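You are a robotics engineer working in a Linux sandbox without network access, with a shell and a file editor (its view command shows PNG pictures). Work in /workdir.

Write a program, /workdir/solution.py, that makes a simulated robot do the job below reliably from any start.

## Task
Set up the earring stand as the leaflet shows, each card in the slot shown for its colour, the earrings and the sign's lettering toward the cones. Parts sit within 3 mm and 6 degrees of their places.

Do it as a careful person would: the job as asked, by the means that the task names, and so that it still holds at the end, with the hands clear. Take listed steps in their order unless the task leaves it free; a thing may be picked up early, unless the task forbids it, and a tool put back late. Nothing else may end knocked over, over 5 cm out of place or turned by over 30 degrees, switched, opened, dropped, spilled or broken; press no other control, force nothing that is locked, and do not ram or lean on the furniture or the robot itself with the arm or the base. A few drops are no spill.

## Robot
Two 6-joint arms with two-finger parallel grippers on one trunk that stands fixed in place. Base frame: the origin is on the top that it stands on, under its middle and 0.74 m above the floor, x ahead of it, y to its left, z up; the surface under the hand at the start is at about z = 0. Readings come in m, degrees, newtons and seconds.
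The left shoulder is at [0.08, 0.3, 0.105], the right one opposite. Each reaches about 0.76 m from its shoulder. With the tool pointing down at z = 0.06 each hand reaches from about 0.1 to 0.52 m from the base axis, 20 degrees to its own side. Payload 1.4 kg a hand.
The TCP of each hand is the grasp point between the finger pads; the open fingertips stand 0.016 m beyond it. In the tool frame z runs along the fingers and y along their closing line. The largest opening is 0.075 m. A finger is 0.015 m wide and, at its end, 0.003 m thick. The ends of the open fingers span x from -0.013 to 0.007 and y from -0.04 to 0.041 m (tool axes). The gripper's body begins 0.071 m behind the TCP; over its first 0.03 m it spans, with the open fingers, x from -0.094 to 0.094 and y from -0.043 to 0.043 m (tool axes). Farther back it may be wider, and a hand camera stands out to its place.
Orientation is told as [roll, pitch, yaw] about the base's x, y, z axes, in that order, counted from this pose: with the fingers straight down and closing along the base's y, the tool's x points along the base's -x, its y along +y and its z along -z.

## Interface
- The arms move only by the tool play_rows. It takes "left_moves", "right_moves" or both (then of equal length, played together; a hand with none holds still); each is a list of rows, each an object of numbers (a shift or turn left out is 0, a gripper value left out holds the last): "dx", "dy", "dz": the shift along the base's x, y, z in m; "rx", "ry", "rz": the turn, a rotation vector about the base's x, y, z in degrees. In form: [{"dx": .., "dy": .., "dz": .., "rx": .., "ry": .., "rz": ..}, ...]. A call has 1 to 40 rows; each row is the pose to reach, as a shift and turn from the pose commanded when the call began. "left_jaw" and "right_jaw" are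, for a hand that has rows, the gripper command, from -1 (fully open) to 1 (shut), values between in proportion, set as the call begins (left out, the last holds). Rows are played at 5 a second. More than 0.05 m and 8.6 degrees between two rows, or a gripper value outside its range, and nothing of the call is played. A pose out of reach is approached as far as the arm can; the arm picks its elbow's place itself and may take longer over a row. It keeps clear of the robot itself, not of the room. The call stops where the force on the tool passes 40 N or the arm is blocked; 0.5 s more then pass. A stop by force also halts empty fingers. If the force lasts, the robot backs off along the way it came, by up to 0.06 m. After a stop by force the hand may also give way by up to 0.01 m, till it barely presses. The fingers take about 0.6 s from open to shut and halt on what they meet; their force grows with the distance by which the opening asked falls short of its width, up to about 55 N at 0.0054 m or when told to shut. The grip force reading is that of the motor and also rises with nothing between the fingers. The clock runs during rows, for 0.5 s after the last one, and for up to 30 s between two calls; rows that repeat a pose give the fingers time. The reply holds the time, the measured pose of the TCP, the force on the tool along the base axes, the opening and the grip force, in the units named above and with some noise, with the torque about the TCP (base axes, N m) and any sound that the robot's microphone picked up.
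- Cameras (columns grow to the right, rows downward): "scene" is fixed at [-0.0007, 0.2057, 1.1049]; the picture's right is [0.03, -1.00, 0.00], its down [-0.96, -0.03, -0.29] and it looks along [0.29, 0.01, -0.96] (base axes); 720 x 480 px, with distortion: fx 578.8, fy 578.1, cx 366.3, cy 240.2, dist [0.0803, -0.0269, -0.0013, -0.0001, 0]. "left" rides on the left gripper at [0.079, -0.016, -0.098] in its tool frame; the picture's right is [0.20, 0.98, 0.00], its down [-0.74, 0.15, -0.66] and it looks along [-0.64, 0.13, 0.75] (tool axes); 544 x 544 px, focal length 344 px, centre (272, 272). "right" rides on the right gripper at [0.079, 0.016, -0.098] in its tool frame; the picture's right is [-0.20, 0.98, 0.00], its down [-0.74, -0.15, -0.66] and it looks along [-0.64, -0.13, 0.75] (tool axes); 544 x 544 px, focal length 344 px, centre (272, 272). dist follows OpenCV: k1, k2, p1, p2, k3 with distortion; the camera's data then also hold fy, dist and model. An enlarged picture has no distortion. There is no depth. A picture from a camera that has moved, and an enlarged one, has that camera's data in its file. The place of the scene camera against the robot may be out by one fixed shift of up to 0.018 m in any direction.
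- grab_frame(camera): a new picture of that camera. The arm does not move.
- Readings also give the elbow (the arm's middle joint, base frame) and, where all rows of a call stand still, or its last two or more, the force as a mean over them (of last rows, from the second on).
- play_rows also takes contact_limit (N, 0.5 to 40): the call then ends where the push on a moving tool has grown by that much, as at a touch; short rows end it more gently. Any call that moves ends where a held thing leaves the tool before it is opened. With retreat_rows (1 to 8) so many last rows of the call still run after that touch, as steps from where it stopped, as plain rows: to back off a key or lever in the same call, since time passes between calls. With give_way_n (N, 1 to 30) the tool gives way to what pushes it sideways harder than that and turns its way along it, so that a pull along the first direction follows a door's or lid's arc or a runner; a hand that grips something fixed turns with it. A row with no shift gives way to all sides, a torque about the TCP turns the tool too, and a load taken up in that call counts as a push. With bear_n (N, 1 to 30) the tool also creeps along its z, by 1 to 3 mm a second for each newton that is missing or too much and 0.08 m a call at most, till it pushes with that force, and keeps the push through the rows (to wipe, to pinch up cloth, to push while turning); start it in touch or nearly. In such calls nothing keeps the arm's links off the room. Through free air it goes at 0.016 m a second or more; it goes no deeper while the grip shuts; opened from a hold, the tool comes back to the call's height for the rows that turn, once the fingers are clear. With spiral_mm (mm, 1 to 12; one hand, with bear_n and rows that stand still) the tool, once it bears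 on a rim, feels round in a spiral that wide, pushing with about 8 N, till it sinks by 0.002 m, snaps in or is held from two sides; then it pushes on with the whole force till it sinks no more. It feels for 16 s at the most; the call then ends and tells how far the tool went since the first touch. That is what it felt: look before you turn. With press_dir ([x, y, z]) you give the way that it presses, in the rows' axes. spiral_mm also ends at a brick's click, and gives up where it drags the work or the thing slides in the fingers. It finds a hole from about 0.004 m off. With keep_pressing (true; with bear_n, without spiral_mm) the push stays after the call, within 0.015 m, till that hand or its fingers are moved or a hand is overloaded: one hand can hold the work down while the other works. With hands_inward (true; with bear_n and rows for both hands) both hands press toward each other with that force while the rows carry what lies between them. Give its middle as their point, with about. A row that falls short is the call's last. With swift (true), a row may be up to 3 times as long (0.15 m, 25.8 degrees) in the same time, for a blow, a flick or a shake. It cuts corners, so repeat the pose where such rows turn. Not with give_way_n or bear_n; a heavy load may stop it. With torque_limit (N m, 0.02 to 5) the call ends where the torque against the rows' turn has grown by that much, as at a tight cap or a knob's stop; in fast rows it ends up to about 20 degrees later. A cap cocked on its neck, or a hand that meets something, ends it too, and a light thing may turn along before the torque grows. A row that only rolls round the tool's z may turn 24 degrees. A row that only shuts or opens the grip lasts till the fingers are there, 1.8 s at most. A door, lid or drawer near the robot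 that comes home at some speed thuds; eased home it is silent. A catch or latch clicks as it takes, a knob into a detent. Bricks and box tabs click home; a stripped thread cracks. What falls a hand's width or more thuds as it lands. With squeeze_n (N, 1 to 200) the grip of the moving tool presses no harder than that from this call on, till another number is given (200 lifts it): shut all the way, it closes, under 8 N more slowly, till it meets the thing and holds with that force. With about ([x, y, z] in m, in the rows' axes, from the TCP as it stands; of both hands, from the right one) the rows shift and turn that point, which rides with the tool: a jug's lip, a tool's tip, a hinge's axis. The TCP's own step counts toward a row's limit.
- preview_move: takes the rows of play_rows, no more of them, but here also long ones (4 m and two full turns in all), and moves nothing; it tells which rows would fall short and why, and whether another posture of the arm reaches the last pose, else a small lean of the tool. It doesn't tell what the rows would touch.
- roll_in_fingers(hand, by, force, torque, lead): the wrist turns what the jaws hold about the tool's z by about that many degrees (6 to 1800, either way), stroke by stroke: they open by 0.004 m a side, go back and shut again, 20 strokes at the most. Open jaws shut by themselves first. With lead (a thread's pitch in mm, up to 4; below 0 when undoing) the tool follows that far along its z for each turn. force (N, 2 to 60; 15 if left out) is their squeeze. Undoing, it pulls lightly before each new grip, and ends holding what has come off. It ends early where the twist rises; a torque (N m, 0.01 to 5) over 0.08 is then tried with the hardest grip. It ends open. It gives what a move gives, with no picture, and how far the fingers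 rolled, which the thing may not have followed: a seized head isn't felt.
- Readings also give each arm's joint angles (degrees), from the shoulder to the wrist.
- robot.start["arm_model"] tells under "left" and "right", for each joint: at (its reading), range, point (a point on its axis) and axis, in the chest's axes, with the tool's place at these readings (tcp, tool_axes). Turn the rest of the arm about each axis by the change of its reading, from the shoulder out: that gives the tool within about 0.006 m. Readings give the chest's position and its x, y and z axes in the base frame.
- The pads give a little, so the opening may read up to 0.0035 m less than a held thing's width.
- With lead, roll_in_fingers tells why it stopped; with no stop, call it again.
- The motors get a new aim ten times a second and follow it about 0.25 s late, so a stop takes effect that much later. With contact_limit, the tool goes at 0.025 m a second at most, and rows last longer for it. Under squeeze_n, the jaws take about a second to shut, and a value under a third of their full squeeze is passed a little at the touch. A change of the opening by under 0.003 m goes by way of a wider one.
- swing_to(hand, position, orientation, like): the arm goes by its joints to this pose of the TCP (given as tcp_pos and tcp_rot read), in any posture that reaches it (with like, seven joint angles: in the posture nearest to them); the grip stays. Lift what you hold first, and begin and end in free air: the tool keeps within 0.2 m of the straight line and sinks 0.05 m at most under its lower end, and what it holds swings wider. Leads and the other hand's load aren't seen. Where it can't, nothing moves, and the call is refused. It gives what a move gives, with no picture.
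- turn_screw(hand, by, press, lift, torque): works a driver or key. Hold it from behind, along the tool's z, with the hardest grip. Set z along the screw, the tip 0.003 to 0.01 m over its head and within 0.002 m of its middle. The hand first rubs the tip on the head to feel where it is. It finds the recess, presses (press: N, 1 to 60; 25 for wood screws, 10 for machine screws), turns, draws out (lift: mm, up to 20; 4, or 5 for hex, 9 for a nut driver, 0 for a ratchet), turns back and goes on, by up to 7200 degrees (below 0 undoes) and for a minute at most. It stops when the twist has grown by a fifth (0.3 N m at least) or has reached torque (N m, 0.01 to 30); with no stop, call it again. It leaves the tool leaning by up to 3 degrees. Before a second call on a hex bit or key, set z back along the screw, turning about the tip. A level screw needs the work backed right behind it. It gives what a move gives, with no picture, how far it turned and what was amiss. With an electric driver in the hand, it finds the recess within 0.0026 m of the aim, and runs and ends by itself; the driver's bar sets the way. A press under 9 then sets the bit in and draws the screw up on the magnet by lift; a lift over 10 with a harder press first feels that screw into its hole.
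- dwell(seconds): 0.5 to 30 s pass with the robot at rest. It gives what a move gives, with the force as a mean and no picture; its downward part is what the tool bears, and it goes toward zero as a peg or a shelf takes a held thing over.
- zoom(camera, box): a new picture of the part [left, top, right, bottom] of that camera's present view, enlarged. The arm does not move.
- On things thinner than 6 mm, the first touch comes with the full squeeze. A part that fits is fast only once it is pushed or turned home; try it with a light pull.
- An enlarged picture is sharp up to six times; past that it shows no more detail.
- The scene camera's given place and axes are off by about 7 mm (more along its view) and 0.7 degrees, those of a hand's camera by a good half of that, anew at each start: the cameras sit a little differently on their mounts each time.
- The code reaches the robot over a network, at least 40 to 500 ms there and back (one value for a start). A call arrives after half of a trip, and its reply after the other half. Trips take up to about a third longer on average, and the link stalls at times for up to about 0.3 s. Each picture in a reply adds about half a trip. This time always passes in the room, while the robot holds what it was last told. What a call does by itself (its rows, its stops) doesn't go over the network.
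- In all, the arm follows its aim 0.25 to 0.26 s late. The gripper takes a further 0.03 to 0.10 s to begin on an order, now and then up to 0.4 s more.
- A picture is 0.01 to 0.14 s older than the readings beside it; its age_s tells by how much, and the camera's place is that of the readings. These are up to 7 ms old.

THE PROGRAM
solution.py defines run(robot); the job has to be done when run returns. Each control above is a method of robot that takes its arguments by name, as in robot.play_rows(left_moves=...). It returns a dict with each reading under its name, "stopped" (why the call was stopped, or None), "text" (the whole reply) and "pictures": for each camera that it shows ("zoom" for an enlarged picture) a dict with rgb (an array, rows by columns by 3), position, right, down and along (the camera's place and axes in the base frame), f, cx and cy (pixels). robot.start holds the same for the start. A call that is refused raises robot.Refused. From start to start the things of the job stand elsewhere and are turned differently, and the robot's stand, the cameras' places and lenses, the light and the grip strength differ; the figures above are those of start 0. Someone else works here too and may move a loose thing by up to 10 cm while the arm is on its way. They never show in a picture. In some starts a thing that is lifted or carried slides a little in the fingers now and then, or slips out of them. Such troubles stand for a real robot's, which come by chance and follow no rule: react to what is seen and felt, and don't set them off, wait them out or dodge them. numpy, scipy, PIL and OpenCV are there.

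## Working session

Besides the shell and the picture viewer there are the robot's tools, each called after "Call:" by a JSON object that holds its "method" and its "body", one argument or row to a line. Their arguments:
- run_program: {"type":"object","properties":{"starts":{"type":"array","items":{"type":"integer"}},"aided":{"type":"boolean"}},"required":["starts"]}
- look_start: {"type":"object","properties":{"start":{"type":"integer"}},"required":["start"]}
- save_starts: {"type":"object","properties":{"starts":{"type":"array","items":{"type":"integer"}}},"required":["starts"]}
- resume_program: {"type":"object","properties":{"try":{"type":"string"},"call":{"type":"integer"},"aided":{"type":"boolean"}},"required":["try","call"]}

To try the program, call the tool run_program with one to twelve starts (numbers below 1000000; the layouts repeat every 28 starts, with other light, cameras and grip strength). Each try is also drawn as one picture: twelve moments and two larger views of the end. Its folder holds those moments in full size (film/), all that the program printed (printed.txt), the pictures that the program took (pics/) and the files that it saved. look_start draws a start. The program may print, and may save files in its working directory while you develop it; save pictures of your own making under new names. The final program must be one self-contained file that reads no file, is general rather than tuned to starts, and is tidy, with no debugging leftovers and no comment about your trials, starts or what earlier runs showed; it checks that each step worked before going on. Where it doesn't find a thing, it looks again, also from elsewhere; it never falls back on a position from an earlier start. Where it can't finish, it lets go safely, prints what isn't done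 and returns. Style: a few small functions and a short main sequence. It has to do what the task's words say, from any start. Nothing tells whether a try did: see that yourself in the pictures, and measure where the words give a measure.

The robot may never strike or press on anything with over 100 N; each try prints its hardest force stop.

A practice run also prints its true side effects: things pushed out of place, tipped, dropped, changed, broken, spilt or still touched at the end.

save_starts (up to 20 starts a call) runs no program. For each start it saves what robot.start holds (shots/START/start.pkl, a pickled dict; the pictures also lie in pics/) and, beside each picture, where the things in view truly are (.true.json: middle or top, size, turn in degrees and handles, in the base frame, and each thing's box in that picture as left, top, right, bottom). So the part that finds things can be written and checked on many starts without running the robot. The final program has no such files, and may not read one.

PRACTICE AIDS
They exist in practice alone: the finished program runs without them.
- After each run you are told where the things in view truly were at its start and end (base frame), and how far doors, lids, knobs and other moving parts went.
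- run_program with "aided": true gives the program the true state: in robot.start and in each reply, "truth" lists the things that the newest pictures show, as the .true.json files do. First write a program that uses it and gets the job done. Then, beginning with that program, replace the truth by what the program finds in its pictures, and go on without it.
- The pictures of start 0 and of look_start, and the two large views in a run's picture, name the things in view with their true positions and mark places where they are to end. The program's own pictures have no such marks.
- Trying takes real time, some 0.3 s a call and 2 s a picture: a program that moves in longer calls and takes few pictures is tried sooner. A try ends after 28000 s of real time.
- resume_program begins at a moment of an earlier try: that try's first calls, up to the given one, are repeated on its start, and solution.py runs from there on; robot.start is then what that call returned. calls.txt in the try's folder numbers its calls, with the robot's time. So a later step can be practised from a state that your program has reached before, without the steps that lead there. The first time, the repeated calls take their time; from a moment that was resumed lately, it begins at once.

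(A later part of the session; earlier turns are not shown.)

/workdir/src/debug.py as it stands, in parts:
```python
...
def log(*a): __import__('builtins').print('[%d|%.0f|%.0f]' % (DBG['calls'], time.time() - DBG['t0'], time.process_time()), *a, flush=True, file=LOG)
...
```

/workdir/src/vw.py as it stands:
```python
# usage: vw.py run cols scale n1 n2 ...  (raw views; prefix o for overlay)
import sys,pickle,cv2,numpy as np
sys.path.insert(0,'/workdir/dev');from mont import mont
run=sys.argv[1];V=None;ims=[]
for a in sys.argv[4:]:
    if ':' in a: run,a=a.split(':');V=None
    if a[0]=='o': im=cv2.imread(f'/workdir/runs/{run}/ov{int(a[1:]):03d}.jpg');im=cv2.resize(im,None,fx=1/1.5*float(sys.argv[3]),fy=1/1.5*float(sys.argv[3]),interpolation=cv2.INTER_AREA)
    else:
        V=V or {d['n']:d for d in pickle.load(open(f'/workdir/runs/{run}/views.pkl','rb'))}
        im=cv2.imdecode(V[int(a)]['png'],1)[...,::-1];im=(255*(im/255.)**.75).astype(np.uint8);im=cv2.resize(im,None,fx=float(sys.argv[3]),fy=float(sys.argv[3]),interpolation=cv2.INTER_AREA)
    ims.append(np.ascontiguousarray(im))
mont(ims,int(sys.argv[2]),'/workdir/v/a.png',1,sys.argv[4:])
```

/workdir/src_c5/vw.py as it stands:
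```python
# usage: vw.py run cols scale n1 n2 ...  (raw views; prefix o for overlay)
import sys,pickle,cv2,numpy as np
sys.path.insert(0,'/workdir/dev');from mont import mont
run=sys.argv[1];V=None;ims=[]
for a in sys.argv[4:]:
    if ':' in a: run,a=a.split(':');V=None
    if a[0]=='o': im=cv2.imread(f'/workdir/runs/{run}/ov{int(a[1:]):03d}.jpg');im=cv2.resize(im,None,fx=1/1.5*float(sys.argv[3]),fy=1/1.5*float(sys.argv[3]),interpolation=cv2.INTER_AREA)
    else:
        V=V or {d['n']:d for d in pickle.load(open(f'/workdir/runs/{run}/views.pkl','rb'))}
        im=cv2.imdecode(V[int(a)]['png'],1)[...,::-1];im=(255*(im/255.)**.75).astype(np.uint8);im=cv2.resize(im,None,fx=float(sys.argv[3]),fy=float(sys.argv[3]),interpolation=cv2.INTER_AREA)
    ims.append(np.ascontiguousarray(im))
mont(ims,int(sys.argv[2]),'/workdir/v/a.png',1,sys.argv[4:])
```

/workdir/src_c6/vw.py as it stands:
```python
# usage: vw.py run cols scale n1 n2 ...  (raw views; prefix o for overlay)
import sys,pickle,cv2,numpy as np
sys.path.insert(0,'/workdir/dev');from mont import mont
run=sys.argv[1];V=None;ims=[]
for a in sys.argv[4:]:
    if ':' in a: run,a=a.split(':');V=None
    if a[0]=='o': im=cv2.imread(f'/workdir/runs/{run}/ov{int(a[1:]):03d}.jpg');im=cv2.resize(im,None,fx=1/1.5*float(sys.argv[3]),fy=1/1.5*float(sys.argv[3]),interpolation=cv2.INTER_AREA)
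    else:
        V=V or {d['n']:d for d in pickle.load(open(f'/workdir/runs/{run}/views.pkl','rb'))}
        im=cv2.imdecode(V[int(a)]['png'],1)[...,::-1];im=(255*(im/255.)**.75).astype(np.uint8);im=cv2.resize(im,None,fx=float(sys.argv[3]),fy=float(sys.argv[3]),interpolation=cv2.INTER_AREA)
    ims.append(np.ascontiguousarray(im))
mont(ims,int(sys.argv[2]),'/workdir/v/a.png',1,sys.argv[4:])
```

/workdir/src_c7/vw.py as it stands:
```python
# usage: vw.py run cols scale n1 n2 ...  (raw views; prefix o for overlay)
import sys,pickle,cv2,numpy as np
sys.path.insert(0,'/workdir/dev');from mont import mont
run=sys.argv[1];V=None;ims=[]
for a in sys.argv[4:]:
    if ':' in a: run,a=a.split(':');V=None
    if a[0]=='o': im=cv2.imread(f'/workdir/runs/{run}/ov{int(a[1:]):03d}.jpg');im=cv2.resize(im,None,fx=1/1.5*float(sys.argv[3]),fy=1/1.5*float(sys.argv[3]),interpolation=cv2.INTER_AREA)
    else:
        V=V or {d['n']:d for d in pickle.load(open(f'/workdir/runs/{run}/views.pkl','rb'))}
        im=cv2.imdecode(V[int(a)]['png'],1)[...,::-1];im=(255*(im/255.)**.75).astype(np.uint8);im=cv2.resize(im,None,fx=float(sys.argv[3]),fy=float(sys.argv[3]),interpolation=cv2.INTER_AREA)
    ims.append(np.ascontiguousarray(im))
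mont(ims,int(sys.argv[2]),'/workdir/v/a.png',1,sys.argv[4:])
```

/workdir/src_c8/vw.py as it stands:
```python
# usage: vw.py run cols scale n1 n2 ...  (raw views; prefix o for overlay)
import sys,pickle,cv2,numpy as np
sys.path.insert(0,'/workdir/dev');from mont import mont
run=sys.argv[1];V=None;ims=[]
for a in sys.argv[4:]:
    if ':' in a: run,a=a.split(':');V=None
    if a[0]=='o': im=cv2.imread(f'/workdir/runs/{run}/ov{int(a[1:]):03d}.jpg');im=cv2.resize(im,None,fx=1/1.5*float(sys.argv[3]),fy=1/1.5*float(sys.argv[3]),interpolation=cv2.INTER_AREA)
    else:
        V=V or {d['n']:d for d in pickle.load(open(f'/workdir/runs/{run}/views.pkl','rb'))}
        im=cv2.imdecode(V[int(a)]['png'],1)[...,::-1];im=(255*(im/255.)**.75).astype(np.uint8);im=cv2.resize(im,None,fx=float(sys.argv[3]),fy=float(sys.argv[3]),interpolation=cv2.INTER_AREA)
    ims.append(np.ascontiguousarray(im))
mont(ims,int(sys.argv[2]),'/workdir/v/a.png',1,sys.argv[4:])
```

Call:
{"method": "run_program", "body": {
  "starts": [41,113,114,116,118,120,122,124,127,130,132,134],
  "aided": true
}}

```text
start 41: the program ran to its end; ended at 2370 s after 763 calls; force stops 0; side effects: none; picture: runs/021_start41/film.png
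truly, at the start (base frame, m): slate plinth middle [0.304, 0.24, 0.018], turned -90.0 degrees; stepped side middle [0.451, 0.635, 0.112], turned 1.0 degrees; slotted rail middle [0.607, 0.607, 0.013], turned 82.0 degrees; ring cone middle [0.137, 0.17, 0.027], turned 31.0 degrees; stepped side middle [0.454, 0.491, 0.112], turned 1.0 degrees; slotted rail middle [0.154, 0.462, 0.019], turned -160.0 degrees; ring cone middle [0.438, 0.101, 0.027], turned 31.0 degrees; red display card middle [0.408, -0.088, 0.044], turned -90.0 degrees; white display card middle [0.328, -0.144, 0.044], turned -90.0 degrees; green display card middle [0.408, 0.024, 0.044], turned -90.0 degrees; pink display card middle [0.328, -0.032, 0.044], turned -90.0 degrees; yellow display card middle [0.328, -0.088, 0.044], turned -90.0 degrees; blue display card middle [0.408, -0.144, 0.044], turned -90.0 degrees; orange display card middle [0.328, 0.024, 0.044], turned -90.0 degrees; black display card middle [0.408, -0.032, 0.044], turned -90.0 degrees; earring sign middle [0.383, 0.559, 0.033], turned -89.0 degrees
truly, at the end (base frame, m): slate plinth middle [0.304, 0.24, 0.018], turned -90.0 degrees; stepped side middle [0.327, 0.12, 0.107], turned -90.0 degrees; slotted rail middle [0.337, 0.24, 0.11], turned -90.0 degrees; ring cone middle [0.238, 0.296, 0.049], turned -49.0 degrees; stepped side middle [0.327, 0.36, 0.107], turned -90.0 degrees; slotted rail middle [0.289, 0.24, 0.06], turned -90.0 degrees; ring cone middle [0.238, 0.184, 0.049], turned 162.0 degrees; red display card middle [0.283, 0.324, 0.092], turned -90.0 degrees; white display card middle [0.283, 0.269, 0.093], turned -90.0 degrees; green display card middle [0.283, 0.213, 0.093], turned -90.0 degrees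; pink display card middle [0.285, 0.157, 0.093], turned -90.0 degrees; yellow display card middle [0.335, 0.323, 0.143], turned -90.0 degrees; blue display card middle [0.331, 0.268, 0.143], turned -90.0 degrees; orange display card middle [0.431, 0.34, 0.005], turned -47.0 degrees; black display card middle [0.331, 0.155, 0.143], turned -90.0 degrees; earring sign middle [0.302, 0.568, 0.018], turned -143.0 degrees
Trying again: the rail isn't where it was
Trying again: test drop
Trying again: no way to its place was found for the orange card
Trying again: no way to its place was found for the orange card
Trying again: no way to its place was found for the orange card
Trying again: no way to its place was found for the orange card
Trying again: no way to its place was found for the orange card
Trying again: no way to its place was found for the orange card
SKIPPED orange card
Trying again: test drop
Trying again: no way to its place was found for the sign
Trying again: no way to its place was found for the sign
Trying again: no way to its place was found for the sign
Trying again: the hand missed the sign
Trying again: no way to its place was found for the sign
SKIPPED sign
Not done: sign, orange card

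start 113: the program ran to its end; ended at 1431 s after 523 calls; force stops 0; side effects: none; picture: runs/021_start113/film.png
truly, at the start (base frame, m): slate plinth middle [0.287, 0.054, 0.018], turned -90.0 degrees; stepped side middle [0.447, 0.43, 0.112], turned 0.0 degrees; slotted rail middle [0.575, 0.404, 0.013], turned 71.0 degrees; ring cone middle [0.285, -0.298, 0.036], turned -60.0 degrees; stepped side middle [0.447, 0.286, 0.112], turned 0.0 degrees; slotted rail middle [0.137, 0.143, 0.013], turned -93.0 degrees; ring cone middle [0.458, -0.034, 0.027], turned -171.0 degrees; red display card middle [0.408, -0.288, 0.044], turned -90.0 degrees; white display card middle [0.328, -0.344, 0.044], turned -90.0 degrees; green display card middle [0.408, -0.176, 0.044], turned -90.0 degrees; pink display card middle [0.328, -0.232, 0.044], turned -90.0 degrees; yellow display card middle [0.328, -0.288, 0.044], turned -90.0 degrees; blue display card middle [0.408, -0.344, 0.044], turned -90.0 degrees; orange display card middle [0.328, -0.176, 0.044], turned -90.0 degrees; black display card middle [0.408, -0.232, 0.044], turned -90.0 degrees; earring sign middle [0.377, 0.355, 0.033], turned -90.0 degrees
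truly, at the end (base frame, m): slate plinth middle [0.287, 0.054, 0.018], turned -90.0 degrees; stepped side middle [0.309, -0.066, 0.107], turned -91.0 degrees; slotted rail middle [0.32, 0.054, 0.11], turned -90.0 degrees; ring cone middle [0.222, 0.11, 0.049], turned -144.0 degrees; stepped side middle [0.311, 0.174, 0.107], turned -91.0 degrees; slotted rail middle [0.272, 0.054, 0.06], turned -91.0 degrees; ring cone middle [0.221, -0.002, 0.049], turned 78.0 degrees; red display card middle [0.266, 0.139, 0.093], turned -91.0 degrees; white display card middle [0.266, 0.083, 0.093], turned -91.0 degrees; green display card middle [0.265, 0.026, 0.093], turned -91.0 degrees; pink display card middle [0.266, -0.029, 0.093], turned -91.0 degrees; yellow display card middle [0.319, 0.138, 0.143], turned -90.0 degrees; blue display card middle [0.314, 0.103, 0.025], turned -148.0 degrees; orange display card middle [0.313, 0.026, 0.143], turned -90.0 degrees; black display card middle [0.312, -0.029, 0.143], turned -90.0 degrees; earring sign middle [0.358, 0.053, 0.203], turned -90.0 degrees
Trying again: test drop
Trying again: test drop
Trying again: the blue card isn't where it was
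Trying again: the blue card can't be reached
Trying again: the blue card can't be reached
Trying again: the blue card can't be reached
Trying again: the blue card can't be reached
Trying again: the blue card can't be reached
SKIPPED blue card
Trying again: test drop
Not done: blue card

start 114: the program ran to its end; ended at 2451 s after 882 calls; force stops 0; side effects: none; picture: runs/021_start114/film.png
truly, at the start (base frame, m): slate plinth middle [0.282, 0.216, 0.018], turned 18.0 degrees; stepped side middle [0.452, 0.616, 0.112], turned -4.0 degrees; slotted rail middle [0.284, 0.581, 0.022], turned 84.0 degrees; ring cone middle [0.144, -0.158, 0.01], turned 54.0 degrees; stepped side middle [0.442, 0.472, 0.112], turned -4.0 degrees; slotted rail middle [0.242, 0.556, 0.022], turned -94.0 degrees; ring cone middle [0.134, -0.015, 0.027], turned 54.0 degrees; red display card middle [0.408, -0.088, 0.044], turned -90.0 degrees; white display card middle [0.328, -0.144, 0.044], turned -90.0 degrees; green display card middle [0.408, 0.024, 0.044], turned -90.0 degrees; pink display card middle [0.328, -0.032, 0.044], turned -90.0 degrees; yellow display card middle [0.328, -0.088, 0.044], turned -90.0 degrees; blue display card middle [0.408, -0.144, 0.044], turned -90.0 degrees; orange display card middle [0.328, 0.024, 0.044], turned -90.0 degrees; black display card middle [0.408, -0.032, 0.044], turned -90.0 degrees; earring sign middle [0.377, 0.546, 0.033], turned -94.0 degrees
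truly, at the end (base frame, m): slate plinth middle [0.282, 0.216, 0.018], turned 18.0 degrees; stepped side middle [0.161, 0.202, 0.107], turned 18.0 degrees; slotted rail middle [0.272, 0.248, 0.11], turned 18.0 degrees; ring cone middle [0.249, 0.137, 0.049], turned 108.0 degrees; stepped side middle [0.389, 0.275, 0.107], turned 18.0 degrees; slotted rail middle [0.286, 0.202, 0.06], turned -163.0 degrees; ring cone middle [0.356, 0.171, 0.049], turned 47.0 degrees; red display card middle [0.207, 0.172, 0.093], turned 17.0 degrees; white display card middle [0.262, 0.188, 0.093], turned 17.0 degrees; green display card middle [0.315, 0.204, 0.093], turned 17.0 degrees; pink display card middle [0.367, 0.223, 0.093], turned 17.0 degrees; yellow display card middle [0.194, 0.216, 0.143], turned 18.0 degrees; blue display card middle [0.247, 0.233, 0.143], turned 18.0 degrees; orange display card middle [0.301, 0.252, 0.143], turned 18.0 degrees; black display card middle [0.355, 0.268, 0.143], turned 18.0 degrees; earring sign middle [0.261, 0.284, 0.203], turned 18.0 degrees
Trying again: test drop
Trying again: the side didn't go in
Trying again: no free way was found
Trying again: the side isn't where it was
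Trying again: the goal is blocked
Trying again: test drop
Trying again: no way to its place was found for the yellow card
Trying again: it can't be told which way round the yellow card is
Trying again: Trouble('the right arm was stopped: stopped in row 16 (right hand): the held thing left the tool; the commanded pose is now the measured one')
Trying again: no way to its place was found for the yellow card
Trying again: no free way was found
Trying again: test drop
Trying again: no way to its place was found for the sign
Trying again: test drop
Trying again: the cone isn't where it was
The stand is set up.

start 116: the program ran to its end; ended at 1982 s after 636 calls; force stops 0; side effects: none; picture: runs/021_start116/film.png
truly, at the start (base frame, m): slate plinth middle [0.332, 0.171, 0.018], turned -166.0 degrees; stepped side middle [0.4, 0.571, 0.112], turned 7.0 degrees; slotted rail middle [0.495, 0.529, 0.013], turned -82.0 degrees; ring cone middle [0.223, -0.166, 0.036], turned 19.0 degrees; stepped side middle [0.419, 0.428, 0.112], turned 7.0 degrees; slotted rail middle [0.198, 0.532, 0.022], turned -117.0 degrees; ring cone middle [0.276, 0.003, 0.027], turned 11.0 degrees; red display card middle [0.408, -0.188, 0.044], turned -90.0 degrees; white display card middle [0.328, -0.244, 0.044], turned -90.0 degrees; green display card middle [0.408, -0.076, 0.044], turned -90.0 degrees; pink display card middle [0.328, -0.132, 0.044], turned -90.0 degrees; yellow display card middle [0.328, -0.188, 0.044], turned -90.0 degrees; blue display card middle [0.408, -0.244, 0.044], turned -90.0 degrees; orange display card middle [0.328, -0.076, 0.044], turned -90.0 degrees; black display card middle [0.408, -0.132, 0.044], turned -90.0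 degrees; earring sign middle [0.34, 0.488, 0.033], turned -83.0 degrees
truly, at the end (base frame, m): slate plinth middle [0.332, 0.171, 0.018], turned -166.0 degrees; stepped side middle [0.222, 0.119, 0.107], turned -166.0 degrees; slotted rail middle [0.34, 0.139, 0.11], turned 14.0 degrees; ring cone middle [0.37, 0.248, 0.049], turned -65.0 degrees; stepped side middle [0.454, 0.178, 0.107], turned -166.0 degrees; slotted rail middle [0.328, 0.185, 0.06], turned 14.0 degrees; ring cone middle [0.262, 0.221, 0.049], turned -128.0 degrees; red display card middle [0.408, 0.212, 0.092], turned -166.0 degrees; white display card middle [0.354, 0.199, 0.092], turned -166.0 degrees; green display card middle [0.299, 0.185, 0.092], turned -166.0 degrees; pink display card middle [0.246, 0.17, 0.093], turned -166.0 degrees; yellow display card middle [0.419, 0.166, 0.143], turned -166.0 degrees; blue display card middle [0.282, 0.147, 0.027], turned 103.0 degrees; orange display card middle [0.312, 0.139, 0.143], turned -166.0 degrees; black display card middle [0.257, 0.125, 0.143], turned -166.0 degrees; earring sign middle [0.349, 0.102, 0.203], turned -166.0 degrees
Trying again: test drop
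Trying again: no way to its place was found for the rail
Trying again: no way to its place was found for the rail
Trying again: test drop
Trying again: NotFound('not found: blue card')
SKIPPED blue card
Trying again: the goal is out of reach
Not done: blue card

start 118: the program ran to its end; ended at 1709 s after 641 calls; force stops 0; side effects: none; picture: runs/021_start118/film.png
truly, at the start (base frame, m): slate plinth middle [0.239, 0.047, 0.018], turned -175.0 degrees; stepped side middle [0.447, 0.43, 0.112], turned 0.0 degrees; slotted rail middle [0.309, 0.355, 0.022], turned -90.0 degrees; ring cone middle [0.456, -0.339, 0.036], turned 25.0 degrees; stepped side middle [0.447, 0.286, 0.112], turned 0.0 degrees; slotted rail middle [0.241, 0.355, 0.022], turned -90.0 degrees; ring cone middle [0.577, -0.22, 0.027], turned -103.0 degrees; red display card middle [0.408, -0.288, 0.044], turned -90.0 degrees; white display card middle [0.328, -0.344, 0.044], turned -90.0 degrees; green display card middle [0.408, -0.176, 0.044], turned -90.0 degrees; pink display card middle [0.328, -0.232, 0.044], turned -90.0 degrees; yellow display card middle [0.328, -0.288, 0.044], turned -90.0 degrees; blue display card middle [0.408, -0.344, 0.044], turned -90.0 degrees; orange display card middle [0.328, -0.176, 0.044], turned -90.0 degrees; black display card middle [0.408, -0.232, 0.044], turned -90.0 degrees; earring sign middle [0.377, 0.355, 0.033], turned -90.0 degrees
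truly, at the end (base frame, m): slate plinth middle [0.239, 0.047, 0.018], turned -175.0 degrees; stepped side middle [0.121, 0.014, 0.107], turned -175.0 degrees; slotted rail middle [0.242, 0.015, 0.11], turned -175.0 degrees; ring cone middle [0.177, 0.107, 0.049], turned 120.0 degrees; stepped side middle [0.36, 0.036, 0.107], turned -175.0 degrees; slotted rail middle [0.237, 0.062, 0.06], turned -175.0 degrees; ring cone middle [0.288, 0.118, 0.049], turned 177.0 degrees; red display card middle [0.32, 0.076, 0.093], turned -175.0 degrees; white display card middle [0.264, 0.069, 0.093], turned -175.0 degrees; green display card middle [0.208, 0.066, 0.093], turned -175.0 degrees; pink display card middle [0.152, 0.061, 0.093], turned -175.0 degrees; yellow display card middle [0.325, 0.027, 0.143], turned -175.0 degrees; blue display card middle [0.268, 0.022, 0.143], turned -175.0 degrees; orange display card middle [0.158, -0.055, 0.018], turned -78.0 degrees; black display card middle [0.157, 0.008, 0.143], turned -175.0 degrees; earring sign middle [0.246, -0.023, 0.203], turned -175.0 degrees
Trying again: test drop
Trying again: test drop
Trying again: no way to its place was found for the orange card
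Trying again: no way to its place was found for the orange card
Trying again: no way to its place was found for the orange card
Trying again: no way to its place was found for the orange card
Trying again: no way to its place was found for the orange card
Trying again: no way to its place was found for the orange card
SKIPPED orange card
Trying again: test drop
Trying again: the left arm was stopped: stopped in row 7 (left hand): the held thing left the tool; the commanded pose is now the measured one
Trying again: no way to its place was found for the sign
Not done: orange card

start 120: the program ran to its end; ended at 2571 s after 903 calls; force stops 0; side effects: none; picture: runs/021_start120/film.png
truly, at the start (base frame, m): slate plinth middle [0.34, 0.235, 0.018], turned 180.0 degrees; stepped side middle [0.446, 0.656, 0.112], turned 2.0 degrees; slotted rail middle [0.122, 0.527, 0.013], turned 95.0 degrees; ring cone middle [0.167, -0.056, 0.027], turned 1.0 degrees; stepped side middle [0.45, 0.512, 0.112], turned 2.0 degrees; slotted rail middle [0.281, 0.554, 0.022], turned -60.0 degrees; ring cone middle [0.368, -0.13, 0.036], turned 56.0 degrees; red display card middle [0.408, -0.088, 0.044], turned -90.0 degrees; white display card middle [0.328, -0.144, 0.044], turned -90.0 degrees; green display card middle [0.408, 0.024, 0.044], turned -90.0 degrees; pink display card middle [0.328, -0.032, 0.044], turned -90.0 degrees; yellow display card middle [0.328, -0.088, 0.044], turned -90.0 degrees; blue display card middle [0.408, -0.144, 0.044], turned -90.0 degrees; orange display card middle [0.328, 0.024, 0.044], turned -90.0 degrees; black display card middle [0.408, -0.032, 0.044], turned -90.0 degrees; earring sign middle [0.378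, 0.579, 0.033], turned -88.0 degrees
truly, at the end (base frame, m): slate plinth middle [0.34, 0.235, 0.018], turned 180.0 degrees; stepped side middle [0.22, 0.213, 0.107], turned 180.0 degrees; slotted rail middle [0.34, 0.202, 0.11], turned -180.0 degrees; ring cone middle [0.284, 0.301, 0.049], turned 62.0 degrees; stepped side middle [0.46, 0.212, 0.107], turned 180.0 degrees; slotted rail middle [0.34, 0.25, 0.06], turned 0.0 degrees; ring cone middle [0.396, 0.302, 0.049], turned -6.0 degrees; red display card middle [0.499, 0.166, 0.005], turned 2.0 degrees; white display card middle [0.368, 0.257, 0.093], turned 180.0 degrees; green display card middle [0.312, 0.257, 0.093], turned 180.0 degrees; pink display card middle [0.256, 0.257, 0.092], turned 180.0 degrees; yellow display card middle [0.425, 0.209, 0.143], turned -180.0 degrees; blue display card middle [0.368, 0.209, 0.143], turned -180.0 degrees; orange display card middle [0.313, 0.209, 0.143], turned -180.0 degrees; black display card middle [0.257, 0.209, 0.143], turned -180.0 degrees; earring sign middle [0.34, 0.164, 0.203], turned 180.0 degrees
Trying again: the left arm was stopped: stopped in row 9 (left hand): the held thing left the tool; the commanded pose is now the measured one
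Trying again: the rail isn't where it was
Trying again: it can't be told which way round the rail is
Trying again: the goal is blocked
Trying again: test drop
Trying again: the black card isn't where it was
Trying again: test drop
Trying again: the hand missed the black card
Trying again: the black card isn't where it was
Trying again: the black card isn't where it was
Trying again: test drop
Trying again: no way to its place was found for the red card
Trying again: no way to its place was found for the red card
Trying again: no way to its place was found for the red card
Trying again: no way to its place was found for the red card
Trying again: no way to its place was found for the red card
Trying again: no way to its place was found for the red card
SKIPPED red card
Not done: red card

start 122: the program ran to its end; ended at 1249 s after 503 calls; force stops 0; side effects: none; picture: runs/021_start122/film.png
truly, at the start (base frame, m): slate plinth middle [0.344, 0.003, 0.018], turned -5.0 degrees; stepped side middle [0.444, 0.437, 0.112], turned -1.0 degrees; slotted rail middle [0.557, 0.41, 0.013], turned 97.0 degrees; ring cone middle [0.257, -0.288, 0.036], turned -132.0 degrees; stepped side middle [0.441, 0.293, 0.112], turned -1.0 degrees; slotted rail middle [0.256, 0.292, 0.022], turned 65.0 degrees; ring cone middle [0.524, -0.265, 0.027], turned -86.0 degrees; red display card middle [0.408, -0.288, 0.044], turned -90.0 degrees; white display card middle [0.328, -0.344, 0.044], turned -90.0 degrees; green display card middle [0.408, -0.176, 0.044], turned -90.0 degrees; pink display card middle [0.328, -0.232, 0.044], turned -90.0 degrees; yellow display card middle [0.328, -0.288, 0.044], turned -90.0 degrees; blue display card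 middle [0.408, -0.344, 0.044], turned -90.0 degrees; orange display card middle [0.328, -0.176, 0.044], turned -90.0 degrees; black display card middle [0.408, -0.232, 0.044], turned -90.0 degrees; earring sign middle [0.372, 0.363, 0.033], turned -91.0 degrees
truly, at the end (base frame, m): slate plinth middle [0.344, 0.003, 0.018], turned -5.0 degrees; stepped side middle [0.466, 0.016, 0.107], turned -5.0 degrees; slotted rail middle [0.347, 0.035, 0.11], turned -5.0 degrees; ring cone middle [0.283, -0.059, 0.049], turned 153.0 degrees; stepped side middle [0.226, 0.036, 0.107], turned -5.0 degrees; slotted rail middle [0.342, -0.012, 0.06], turned -5.0 degrees; ring cone middle [0.394, -0.068, 0.049], turned -33.0 degrees; red display card middle [0.258, -0.012, 0.092], turned -5.0 degrees; white display card middle [0.314, -0.016, 0.092], turned -5.0 degrees; green display card middle [0.37, -0.021, 0.092], turned -5.0 degrees; pink display card middle [0.425, -0.026, 0.092], turned -5.0 degrees; yellow display card middle [0.262, 0.036, 0.143], turned -5.0 degrees; blue display card middle [0.318, 0.031, 0.143], turned -5.0 degrees; orange display card middle [0.373, 0.028, 0.143], turned -5.0 degrees; black display card middle [0.43, 0.022, 0.143], turned -5.0 degrees; earring sign middle [0.35, 0.073, 0.203], turned -5.0 degrees
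Trying again: test drop
The stand is set up.

start 124: the program ran to its end; ended at 1818 s after 657 calls; force stops 0; side effects: none; picture: runs/021_start124/film.png
truly, at the start (base frame, m): slate plinth middle [0.302, 0.131, 0.018], turned -93.0 degrees; stepped side middle [0.438, 0.518, 0.112], turned 1.0 degrees; slotted rail middle [0.301, 0.44, 0.022], turned -89.0 degrees; ring cone middle [0.14, 0.124, 0.027], turned -93.0 degrees; stepped side middle [0.441, 0.374, 0.112], turned 1.0 degrees; slotted rail middle [0.183, 0.488, 0.02], turned -63.0 degrees; ring cone middle [0.484, -0.063, 0.027], turned 59.0 degrees; red display card middle [0.408, -0.188, 0.044], turned -90.0 degrees; white display card middle [0.328, -0.244, 0.044], turned -90.0 degrees; green display card middle [0.408, -0.076, 0.044], turned -90.0 degrees; pink display card middle [0.328, -0.132, 0.044], turned -90.0 degrees; yellow display card middle [0.328, -0.188, 0.044], turned -90.0 degrees; blue display card middle [0.408, -0.244, 0.044], turned -90.0 degrees; orange display card middle [0.328, -0.076, 0.044], turned -90.0 degrees; black display card middle [0.408, -0.132, 0.044], turned -90.0 degrees; earring sign middle [0.369, 0.441, 0.033], turned -89.0 degrees
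truly, at the end (base frame, m): slate plinth middle [0.302, 0.131, 0.018], turned -93.0 degrees; stepped side middle [0.331, 0.249, 0.107], turned -93.0 degrees; slotted rail middle [0.335, 0.129, 0.11], turned -93.0 degrees; ring cone middle [0.239, 0.191, 0.049], turned -94.0 degrees; stepped side middle [0.319, 0.01, 0.107], turned -93.0 degrees; slotted rail middle [0.287, 0.132, 0.06], turned 87.0 degrees; ring cone middle [0.233, 0.079, 0.049], turned 25.0 degrees; red display card middle [0.285, 0.217, 0.093], turned -93.0 degrees; white display card middle [0.282, 0.161, 0.093], turned -93.0 degrees; green display card middle [0.442, -0.098, 0.016], turned 165.0 degrees; pink display card middle [0.278, 0.048, 0.093], turned -93.0 degrees; yellow display card middle [0.333, 0.214, 0.143], turned -93.0 degrees; blue display card middle [0.33, 0.157, 0.143], turned -93.0 degrees; orange display card middle [0.327, 0.101, 0.143], turned -93.0 degrees; black display card middle [0.324, 0.045, 0.143], turned -93.0 degrees; earring sign middle [0.373, 0.127, 0.203], turned -93.0 degrees
Trying again: test drop
Trying again: the rail isn't where it was
Trying again: the goal is blocked
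Trying again: test drop
Trying again: no way to its place was found for the green card
Trying again: the green card isn't where it was
Trying again: the green card isn't in the hand
Trying again: the green card isn't where it was
Trying again: the green card isn't where it was
Trying again: the right arm was stopped: stopped in row 1 (right hand): the held thing left the tool; the commanded pose is now the measured one
SKIPPED green card
Trying again: test drop
Not done: green card

start 127: the program ran to its end; ended at 1464 s after 568 calls; force stops 0; side effects: none; picture: runs/021_start127/film.png
truly, at the start (base frame, m): slate plinth middle [0.306, 0.082, 0.018], turned 10.0 degrees; stepped side middle [0.464, 0.457, 0.112], turned -6.0 degrees; slotted rail middle [0.315, 0.506, 0.022], turned -98.0 degrees; ring cone middle [0.547, -0.156, 0.011], turned 110.0 degrees; stepped side middle [0.451, 0.314, 0.112], turned -6.0 degrees; slotted rail middle [0.252, 0.402, 0.022], turned -96.0 degrees; ring cone middle [0.114, -0.139, 0.027], turned 113.0 degrees; red display card middle [0.408, -0.238, 0.044], turned -90.0 degrees; white display card middle [0.328, -0.294, 0.044], turned -90.0 degrees; green display card middle [0.408, -0.126, 0.044], turned -90.0 degrees; pink display card middle [0.328, -0.182, 0.044], turned -90.0 degrees; yellow display card middle [0.328, -0.238, 0.044], turned -90.0 degrees; blue display card middle [0.408, -0.294, 0.044], turned -90.0 degrees; orange display card middle [0.328, -0.126, 0.044], turned -90.0 degrees; black display card middle [0.408, -0.182, 0.044], turned -90.0 degrees; earring sign middle [0.387, 0.389, 0.033], turned -96.0 degrees
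truly, at the end (base frame, m): slate plinth middle [0.306, 0.082, 0.018], turned 10.0 degrees; stepped side middle [0.421, 0.124, 0.107], turned 10.0 degrees; slotted rail middle [0.301, 0.114, 0.11], turned -170.0 degrees; ring cone middle [0.372, 0.026, 0.049], turned 16.0 degrees; stepped side middle [0.184, 0.084, 0.107], turned 10.0 degrees; slotted rail middle [0.308, 0.066, 0.06], turned -171.0 degrees; ring cone middle [0.261, 0.007, 0.049], turned 75.0 degrees; red display card middle [0.226, 0.048, 0.093], turned 9.0 degrees; white display card middle [0.281, 0.057, 0.093], turned 9.0 degrees; green display card middle [0.337, 0.065, 0.093], turned 9.0 degrees; pink display card middle [0.391, 0.074, 0.093], turned 9.0 degrees; yellow display card middle [0.218, 0.094, 0.143], turned 10.0 degrees; blue display card middle [0.274, 0.103, 0.143], turned 10.0 degrees; orange display card middle [0.33, 0.113, 0.143], turned 10.0 degrees; black display card middle [0.385, 0.122, 0.143], turned 10.0 degrees; earring sign middle [0.294, 0.151, 0.203], turned 10.0 degrees
Trying again: the goal is out of reach
Trying again: test drop
Trying again: test drop
The stand is set up.

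start 130: the program ran to its end; ended at 2235 s after 718 calls; force stops 0; side effects: none; picture: runs/021_start130/film.png
truly, at the start (base frame, m): slate plinth middle [0.328, 0.137, 0.018], turned -97.0 degrees; stepped side middle [0.445, 0.542, 0.112], turned -5.0 degrees; slotted rail middle [0.301, 0.479, 0.022], turned -95.0 degrees; ring cone middle [0.09, -0.169, 0.027], turned -112.0 degrees; stepped side middle [0.433, 0.399, 0.112], turned -5.0 degrees; slotted rail middle [0.237, 0.541, 0.022], turned 83.0 degrees; ring cone middle [0.272, -0.16, 0.036], turned -75.0 degrees; red display card middle [0.408, -0.188, 0.044], turned -90.0 degrees; white display card middle [0.328, -0.244, 0.044], turned -90.0 degrees; green display card middle [0.408, -0.076, 0.044], turned -90.0 degrees; pink display card middle [0.328, -0.132, 0.044], turned -90.0 degrees; yellow display card middle [0.328, -0.188, 0.044], turned -90.0 degrees; blue display card middle [0.408, -0.244, 0.044], turned -90.0 degrees; orange display card middle [0.328, -0.076, 0.044], turned -90.0 degrees; black display card middle [0.408, -0.132, 0.044], turned -90.0 degrees; earring sign middle [0.369, 0.473, 0.033], turned -95.0 degrees
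truly, at the end (base frame, m): slate plinth middle [0.328, 0.137, 0.018], turned -97.0 degrees; stepped side middle [0.365, 0.253, 0.107], turned -97.0 degrees; slotted rail middle [0.361, 0.134, 0.11], turned 83.0 degrees; ring cone middle [0.256, 0.088, 0.049], turned -4.0 degrees; stepped side middle [0.337, 0.015, 0.107], turned -97.0 degrees; slotted rail middle [0.314, 0.138, 0.06], turned -97.0 degrees; ring cone middle [0.269, 0.2, 0.049], turned 106.0 degrees; red display card middle [0.317, 0.223, 0.092], turned -97.0 degrees; white display card middle [0.31, 0.166, 0.093], turned -97.0 degrees; green display card middle [0.305, 0.112, 0.093], turned -97.0 degrees; pink display card middle [0.297, 0.055, 0.093], turned -97.0 degrees; yellow display card middle [0.298, -0.201, 0.014], turned -77.0 degrees; blue display card middle [0.358, 0.162, 0.143], turned -97.0 degrees; orange display card middle [0.352, 0.106, 0.143], turned -97.0 degrees; black display card middle [0.345, 0.051, 0.143], turned -97.0 degrees; earring sign middle [0.399, 0.128, 0.203], turned -97.0 degrees
Trying again: test drop
Trying again: test drop
Trying again: the yellow card isn't where it was
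Trying again: the yellow card isn't where it was
Trying again: the yellow card isn't where it was
Trying again: no way to its place was found for the yellow card
Trying again: the yellow card isn't where it was
Trying again: it can't be told which way round the yellow card is
SKIPPED yellow card
Trying again: test drop
Trying again: the goal is blocked
Trying again: the goal is blocked
Not done: yellow card

start 132: the program ran to its end; ended at 2377 s after 882 calls; force stops 0; side effects: none; picture: runs/021_start132/film.png
truly, at the start (base frame, m): slate plinth middle [0.339, 0.293, 0.018], turned -179.0 degrees; stepped side middle [0.447, 0.63, 0.112], turned 0.0 degrees; slotted rail middle [0.284, 0.54, 0.022], turned -88.0 degrees; ring cone middle [0.127, -0.117, 0.027], turned 152.0 degrees; stepped side middle [0.447, 0.486, 0.112], turned 0.0 degrees; slotted rail middle [0.134, 0.487, 0.013], turned 96.0 degrees; ring cone middle [0.429, 0.164, 0.027], turned 61.0 degrees; red display card middle [0.408, -0.088, 0.044], turned -90.0 degrees; white display card middle [0.328, -0.144, 0.044], turned -90.0 degrees; green display card middle [0.408, 0.024, 0.044], turned -90.0 degrees; pink display card middle [0.328, -0.032, 0.044], turned -90.0 degrees; yellow display card middle [0.328, -0.088, 0.044], turned -90.0 degrees; blue display card middle [0.408, -0.144, 0.044], turned -90.0 degrees; orange display card middle [0.328, 0.024, 0.044], turned -90.0 degrees; black display card middle [0.408, -0.032, 0.044], turned -90.0 degrees; earring sign middle [0.377, 0.555, 0.033], turned -90.0 degrees
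truly, at the end (base frame, m): slate plinth middle [0.339, 0.293, 0.018], turned -179.0 degrees; stepped side middle [0.22, 0.267, 0.107], turned -179.0 degrees; slotted rail middle [0.338, 0.307, 0.064], turned -179.0 degrees; ring cone middle [0.281, 0.358, 0.049], turned -82.0 degrees; stepped side middle [0.459, 0.273, 0.107], turned -179.0 degrees; slotted rail middle [0.34, 0.26, 0.11], turned -179.0 degrees; ring cone middle [0.394, 0.361, 0.049], turned -12.0 degrees; red display card middle [0.421, 0.32, 0.097], turned -179.0 degrees; white display card middle [0.365, 0.319, 0.095], turned -179.0 degrees; green display card middle [0.31, 0.319, 0.094], turned -179.0 degrees; pink display card middle [0.475, 0.088, 0.01], turned 92.0 degrees; yellow display card middle [0.423, 0.268, 0.143], turned -179.0 degrees; blue display card middle [0.368, 0.265, 0.143], turned -179.0 degrees; orange display card middle [0.311, 0.266, 0.143], turned -179.0 degrees; black display card middle [0.255, 0.264, 0.143], turned -179.0 degrees; earring sign middle [0.341, 0.222, 0.203], turned -179.0 degrees
Trying again: test drop
Trying again: the rail isn't where it was
Trying again: test drop
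Trying again: test drop
Trying again: no way to its place was found for the yellow card
Trying again: no way to its place was found for the yellow card
Trying again: no way to its place was found for the yellow card
Trying again: no way to its place was found for the yellow card
Trying again: the goal is blocked
Trying again: the pink card isn't where it was
Trying again: test drop
Trying again: the right arm was stopped: stopped in row 8 (right hand): the held thing left the tool; the commanded pose is now the measured one
Trying again: the hand missed the pink card
Trying again: the left arm was stopped: stopped in row 17 (left hand): the held thing left the tool; the commanded pose is now the measured one
SKIPPED pink card
Trying again: test drop
Trying again: no way to its place was found for the sign
Trying again: the cone isn't where it was
Checking again: the rail doesn't sit in its place
Not done: rail, pink card

start 134: the program ran to its end; ended at 966 s after 244 calls; force stops 0; side effects: none; picture: runs/021_start134/film.png
truly, at the start (base frame, m): slate plinth middle [0.236, -0.057, 0.018], turned 84.0 degrees; stepped side middle [0.45, 0.333, 0.112], turned -3.0 degrees; slotted rail middle [0.318, 0.371, 0.022], turned -108.0 degrees; stepped side middle [0.442, 0.189, 0.112], turned -3.0 degrees; slotted rail middle [0.186, 0.303, 0.019], turned 75.0 degrees; ring cone middle [0.142, -0.451, 0.027], turned 37.0 degrees; red display card middle [0.408, -0.388, 0.044], turned -90.0 degrees; white display card middle [0.328, -0.444, 0.044], turned -90.0 degrees; green display card middle [0.408, -0.276, 0.044], turned -90.0 degrees; pink display card middle [0.328, -0.332, 0.044], turned -90.0 degrees; yellow display card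 middle [0.328, -0.388, 0.044], turned -90.0 degrees; blue display card middle [0.408, -0.444, 0.044], turned -90.0 degrees; orange display card middle [0.328, -0.276, 0.044], turned -90.0 degrees; black display card middle [0.408, -0.332, 0.044], turned -90.0 degrees; earring sign middle [0.376, 0.261, 0.033], turned -93.0 degrees; rail board middle [0.338, 0.263, 0.014], turned -93.0 degrees
truly, at the end (base frame, m): slate plinth middle [0.236, -0.057, 0.018], turned 84.0 degrees; stepped side middle [0.452, 0.354, 0.035], turned 177.0 degrees; slotted rail middle [0.319, 0.371, 0.022], turned -108.0 degrees; ring cone middle [0.408, -0.048, 0.027], turned 56.0 degrees; stepped side middle [0.226, 0.065, 0.107], turned 84.0 degrees; slotted rail middle [0.186, 0.303, 0.019], turned 75.0 degrees; ring cone middle [0.142, -0.451, 0.027], turned 37.0 degrees; red display card middle [0.408, -0.388, 0.044], turned -90.0 degrees; white display card middle [0.328, -0.444, 0.044], turned -90.0 degrees; green display card middle [0.408, -0.276, 0.044], turned -90.0 degrees; pink display card middle [0.328, -0.332, 0.044], turned -90.0 degrees; yellow display card middle [0.328, -0.388, 0.044], turned -90.0 degrees; blue display card middle [0.408, -0.444, 0.044], turned -90.0 degrees; orange display card middle [0.328, -0.276, 0.044], turned -90.0 degrees; black display card middle [0.408, -0.332, 0.044], turned -90.0 degrees; earring sign middle [0.375, 0.262, 0.033], turned -93.0 degrees
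Trying again: test drop
Trying again: no free way was found
Trying again: the right arm was stopped: out of reach
Trying again: the right arm was stopped: out of reach
Trying again: Trouble('the right arm was stopped: out of reach')
Trying again: no free way was found
Trying again: the hand didn't get to the side
Trying again: the side isn't where it was
SKIPPED side
Giving up: structure
Not done: side, rail, rail, cone, cone, sign, yellow card, blue card, orange card, black card, red card, white card, green card, pink card
```

```bash
cd /workdir/src
for s in 41 118 120; do echo "== $s"; grep -E "DRAG|TRUTH" ../runs/021_start$s/log.txt | cut -d'|' -f1,3- | sed -E 's/\|[0-9]+\] +/ /; s/PRINT //; s/display //; s/ +/ /g; s/ \[[0-9.-]+, [0-9.]+\]$//' | grep -v "rail" | tr '\n' ';' | cut -c1-1900; echo; done; grep -A7 "PRINT DRAG " ../runs/021_start120/log.txt | grep -E " drag |glide" | cut -c1-130 | head -8
```

```text
== 41
[352 TRUTH orange card [0.433, 0.164, 0.016] -49.0 102;[377 FORCED DRAG;[377 DRAG orange card [419.4 168. 8.7] yaw 132 up -0.22;[383 DRAGGED to [419.3 208. 8.7];[387 TRUTH orange card [0.436, 0.168, 0.005] -49.0 90;[393 DRAG orange card [424.4 170.3 -1.8] yaw -49 up 0.03;[399 DRAGGED to [424.8 230.8 -2.9];[404 TRUTH orange card [0.446, 0.215, 0.005] -53.0 90;[412 DRAG orange card [435.3 217.7 -4. ] yaw -53 up 0.00;[418 DRAGGED to [386.8 205. -3.2];[423 TRUTH orange card [0.417, 0.208, 0.005] -53.0 90;[434 DRAG orange card [405.9 210.3 -3.6] yaw -53 up 0.04;[440 DRAGGED to [426.6 287.4 -3. ];[444 TRUTH orange card [0.438, 0.272, 0.005] -53.0 90;[450 DRAG orange card [427.4 274. 5. ] yaw -53 up -0.02;[455 DRAGGED to [427.5 314. 4.5];[460 TRUTH orange card [0.442, 0.296, 0.005] -54.0 90;[465 DRAG orange card [431.3 297.6 4.7] yaw 126 up 0.02;[470 DRAGGED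 to [430.9 357.3 4.7];[474 TRUTH orange card [0.446, 0.34, 0.005] -52.0 90;[587 TRUTH earring sign [0.497, 0.345, 0.02] -89.0 41;[594 DRAG sign [494.2 336.2 20.4] yaw 90 up -0.75;[600 DRAGGED to [473.6 259.1 20.3];[605 TRUTH earring sign [0.495, 0.341, 0.017] -92.0 54;[613 DRAG sign [493.1 332.8 16.5] yaw -93 up 0.59;[619 DRAGGED to [472.4 255.5 16.4];[623 TRUTH earring sign [0.496, 0.327, 0.007] -92.0 80;[634 DRAG sign [493.2 318.4 8.7] yaw 86 up -0.18;[641 DRAGGED to [493.3 238.4 8.4];[646 TRUTH earring sign [0.488, 0.274, 0.003] -91.0 91;[667 TRUTH earring sign [0.507, 0.274, 0.002] -93.0 90;[678 DRAG sign [503.7 265.1 2.3] yaw 85 up 0.01;[684 DRAGGED to [436. 283. 2.3];[688 TRUTH earring sign [0.482, 0.276, 0.002] -104.0 90;[707 TRUTH earring sign [0.482, 0.276, 0.026] -104.0 90;[710 TRUTH earring sign [0.603, 0.541, 0.164] -52.0 38;[719 TRUTH earring sign [0.302, 0.568, 0.018] -143.0 87;

== 118
[228 TRUTH orange card [0.157, -0.056, 0.018] -78.0 90;[245 TRUTH black card [0.446, -0.132, 0.013] -61.0 72;[256 TRUTH black card [0.447, -0.13, 0.03] -62.0 74;[286 TRUTH black card [0.17, 0.012, 0.168] -174.0 4;[289 TRUTH black card [0.156, 0.008, 0.16] -175.0 4;[293 TRUTH black card [0.157, 0.008, 0.143] -175.0 4;[296 TRUTH black card [0.157, 0.008, 0.143] -174.0 5;[297 DRAG orange card [154.8 -52.9 19.4] yaw 101 up -0.02;[302 DRAGGED to [222.4 -71. 19.3];[307 TRUTH orange card [0.158, -0.055, 0.018] -78.0 90;[310 DRAG orange card [155.6 -52.2 17. ] yaw -78 up 0.01;[315 DRAGGED to [175.6 -86.9 17.3];[319 TRUTH orange card [0.158, -0.055, 0.018] -80.0 90;[323 DRAG orange card [155. -51.5 19.1] yaw -79 up -0.01;[330 DRAGGED to [215.7 -86.5 19.4];[333 TRUTH orange card [0.157, -0.054, 0.018] -81.0 90;[337 DRAG orange card [156. -56.5 23.1] yaw 99 up -0.00;[344 DRAGGED to [219.8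 -90. 23.2];[349 TRUTH orange card [0.158, -0.054, 0.018] -81.0 90;[356 DRAG orange card [156.7 -55.6 21.6] yaw -82 up -0.02;[364 DRAGGED to [192. -91. 21.5];[372 DRAG orange card [156. -56.4 23.8] yaw 99 up -0.00;[377 DRAGGED to [156.2 -86.4 23.2];[380 TRUTH orange card [0.158, -0.055, 0.018] -77.0 91;[441 TRUTH green card [0.466, -0.045, 0.005] -86.0 90;[474 TRUTH green card [0.467, -0.044, 0.019] -87.0 90;[475 TRUTH green card [0.467, -0.043, 0.019] -87.0 90;[508 TRUTH green card [0.21, 0.069, 0.139] -176.0 2;[509 TRUTH green card [0.21, 0.069, 0.139] -176.0 2;[511 TRUTH green card [0.21, 0.064, 0.11] -175.0 0;[516 TRUTH green card [0.208, 0.063, 0.093] -175.0 0;[519 TRUTH green card [0.208, 0.066, 0.093] -175.0 6;[533 TRUTH earring sign [0.405, 0.348, 0.018] -90.0 107;[536 DRAG sign [403. 351.6 18.8] yaw 90 up 0.32;[541 DRAGGED to [325.8 372.4 18.5];[545 TRUTH earring sign [0.385, 0.36, 0.021] -89.0 113;[555 TRUTH earring sign [0.399, 0.363, 0.056] -89.0 162;[558 TRUTH earring sign [0.294, 0

== 120
[256 TRUTH yellow card [0.328, -0.088, 0.044] -90.0 4;[301 TRUTH yellow card [0.328, -0.088, 0.044] -90.0 4;[351 TRUTH black card [0.37, -0.032, 0.015] -91.0 78;[375 TRUTH black card [0.37, -0.032, 0.015] -90.0 78;[383 TRUTH yellow card [0.361, 0.098, 0.003] 83.0 101;[506 TRUTH black card [0.372, -0.033, 0.035] -91.0 78;[514 TRUTH black card [0.295, -0.006, 0.168] 110.0 44;[533 TRUTH black card [0.263, 0.195, 0.171] 180.0 5;[536 TRUTH black card [0.255, 0.21, 0.16] -180.0 4;[545 TRUTH black card [0.257, 0.206, 0.159] 180.0 5;[546 TRUTH black card [0.258, 0.206, 0.159] 180.0 5;[551 TRUTH black card [0.257, 0.209, 0.143] 180.0 3;[554 TRUTH black card [0.257, 0.207, 0.143] -179.0 1;[601 TRUTH black card [0.258, 0.207, 0.143] -179.0 1;[604 TRUTH black card [0.257, 0.208, 0.143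] -179.0 1;[619 TRUTH red card [0.498, 0.134, 0.016] -1.0 90;[644 TRUTH red card [0.498, 0.134, 0.016] -1.0 90;[737 FORCED DRAG;[737 DRAG red card [513.8 130.7 4.1] yaw 177 up 0.04;[743 DRAGGED to [455.8 114.2 4.9];[747 TRUTH red card [0.498, 0.135, 0.016] 0.0 90;[751 DRAG red card [515.2 129.2 5.3] yaw -180 up -0.24;[758 DRAGGED to [445.4 90.1 5.5];[762 TRUTH red card [0.498, 0.135, 0.015] 0.0 90;[767 DRAG red card [512.4 131.3 9.1] yaw 180 up -0.01;[774 DRAGGED to [512.3 151.3 9.2];[778 TRUTH red card [0.501, 0.139, 0.011] 3.0 90;[782 DRAG red card [512. 135.7 11.4] yaw -178 up 0.02;[788 DRAGGED to [511.9 165.6 11.6];[792 TRUTH red card [0.502, 0.159, 0.005] 3.0 90;[799 DRAG red card [513.3 155.5 5.5] yaw 2 up -0.01;[804 DRAGGED to [477.7 95.5 5. ];[808 TRUTH red card [0.501, 0.158, 0.005] 3.0 90;[814 DRAG red card [511.9 151.1 2.6] yaw -178 up -0.03;[819 DRAGGED to [505.2 182.1 3.7];[823 TRUTH red card [0.499, 0.166, 0.005] 2.0 90;

[742|4337|726]      r 22 drag err [14.5  6.1 11.4] F [1.4, -0.2, 1.3] op 0.0 rel [-0.4  0.1 -0.1  5.5  0.1 -0.4] 
[743|4338|726]      r 3 glide err [ 1.8 -0.1 -0.9] F [0.0, -0.4, -0.5] op 0.0 rel [-0.4  0.1 -0.1  5.5  0.1 -0.4] 
[757|4413|747]      l 29 drag err [9.2 2.7 2.1] F [2.1, 0.4, 1.1] op 0.0   the left upper arm leant on something, up to 7 N
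[758|4414|747]      l 3 glide err [ 2.1  0.8 -0.2] F [0.9, 0.0, 0.1] op 0.0  
[773|4483|765]      r 11 drag err [ 6.   1.9 11.2] F [-1.1, -1.1, 1.1] op 0.0  
[774|4485|765]      r 3 glide err [ 1.1 -1.2 -3.5] F [0.2, 0.2, -0.5] op 0.0  
[787|4556|784]      r 13 drag err [3.3 2.  8.9] F [-1.0, 0.2, 0.8] op 0.1  
[788|4557|784]      r 3 glide err [ 0.5  0.1 -2.4] F [-0.7, -0.6, -0.3] op 0.1  
```

```bash
cd /workdir/src; grep -h -oE "the (left|right) [a-z ]+ leant on [a-z ]+, up to [0-9]+ N" ../runs/0{17,18,19,20,21}*/log.txt | sed -E 's/up to//' | sort | uniq -c | sort -rn | head; grep -c leant ../runs/0{20,21}*/log.txt | grep -v ":0"; cat > lastov.sh <<'E'
#!/bin/bash
# lastov.sh run call: number of the last overlay up to that call
awk -F'[][|]' -v c=$2 '$2<=c && / ov[0-9]+ /{match($0,/ov[0-9]+/);n=substr($0,RSTART+2,RLENGTH-2)} END{print n}' /workdir/runs/$1/log.txt
E
chmod +x lastov.sh; L(){ echo "021_start$1:o$(./lastov.sh 021_start$1 $2)"; }; python vw.py x 4 0.7 $(L 41 465) $(L 41 678) $(L 118 297) $(L 118 323) $(L 120 737) $(L 120 814) $(L 113 330) $(L 124 520)
```

```text
      1 the left upper arm leant on something,  7 N
../runs/021_start120/log.txt:1
```

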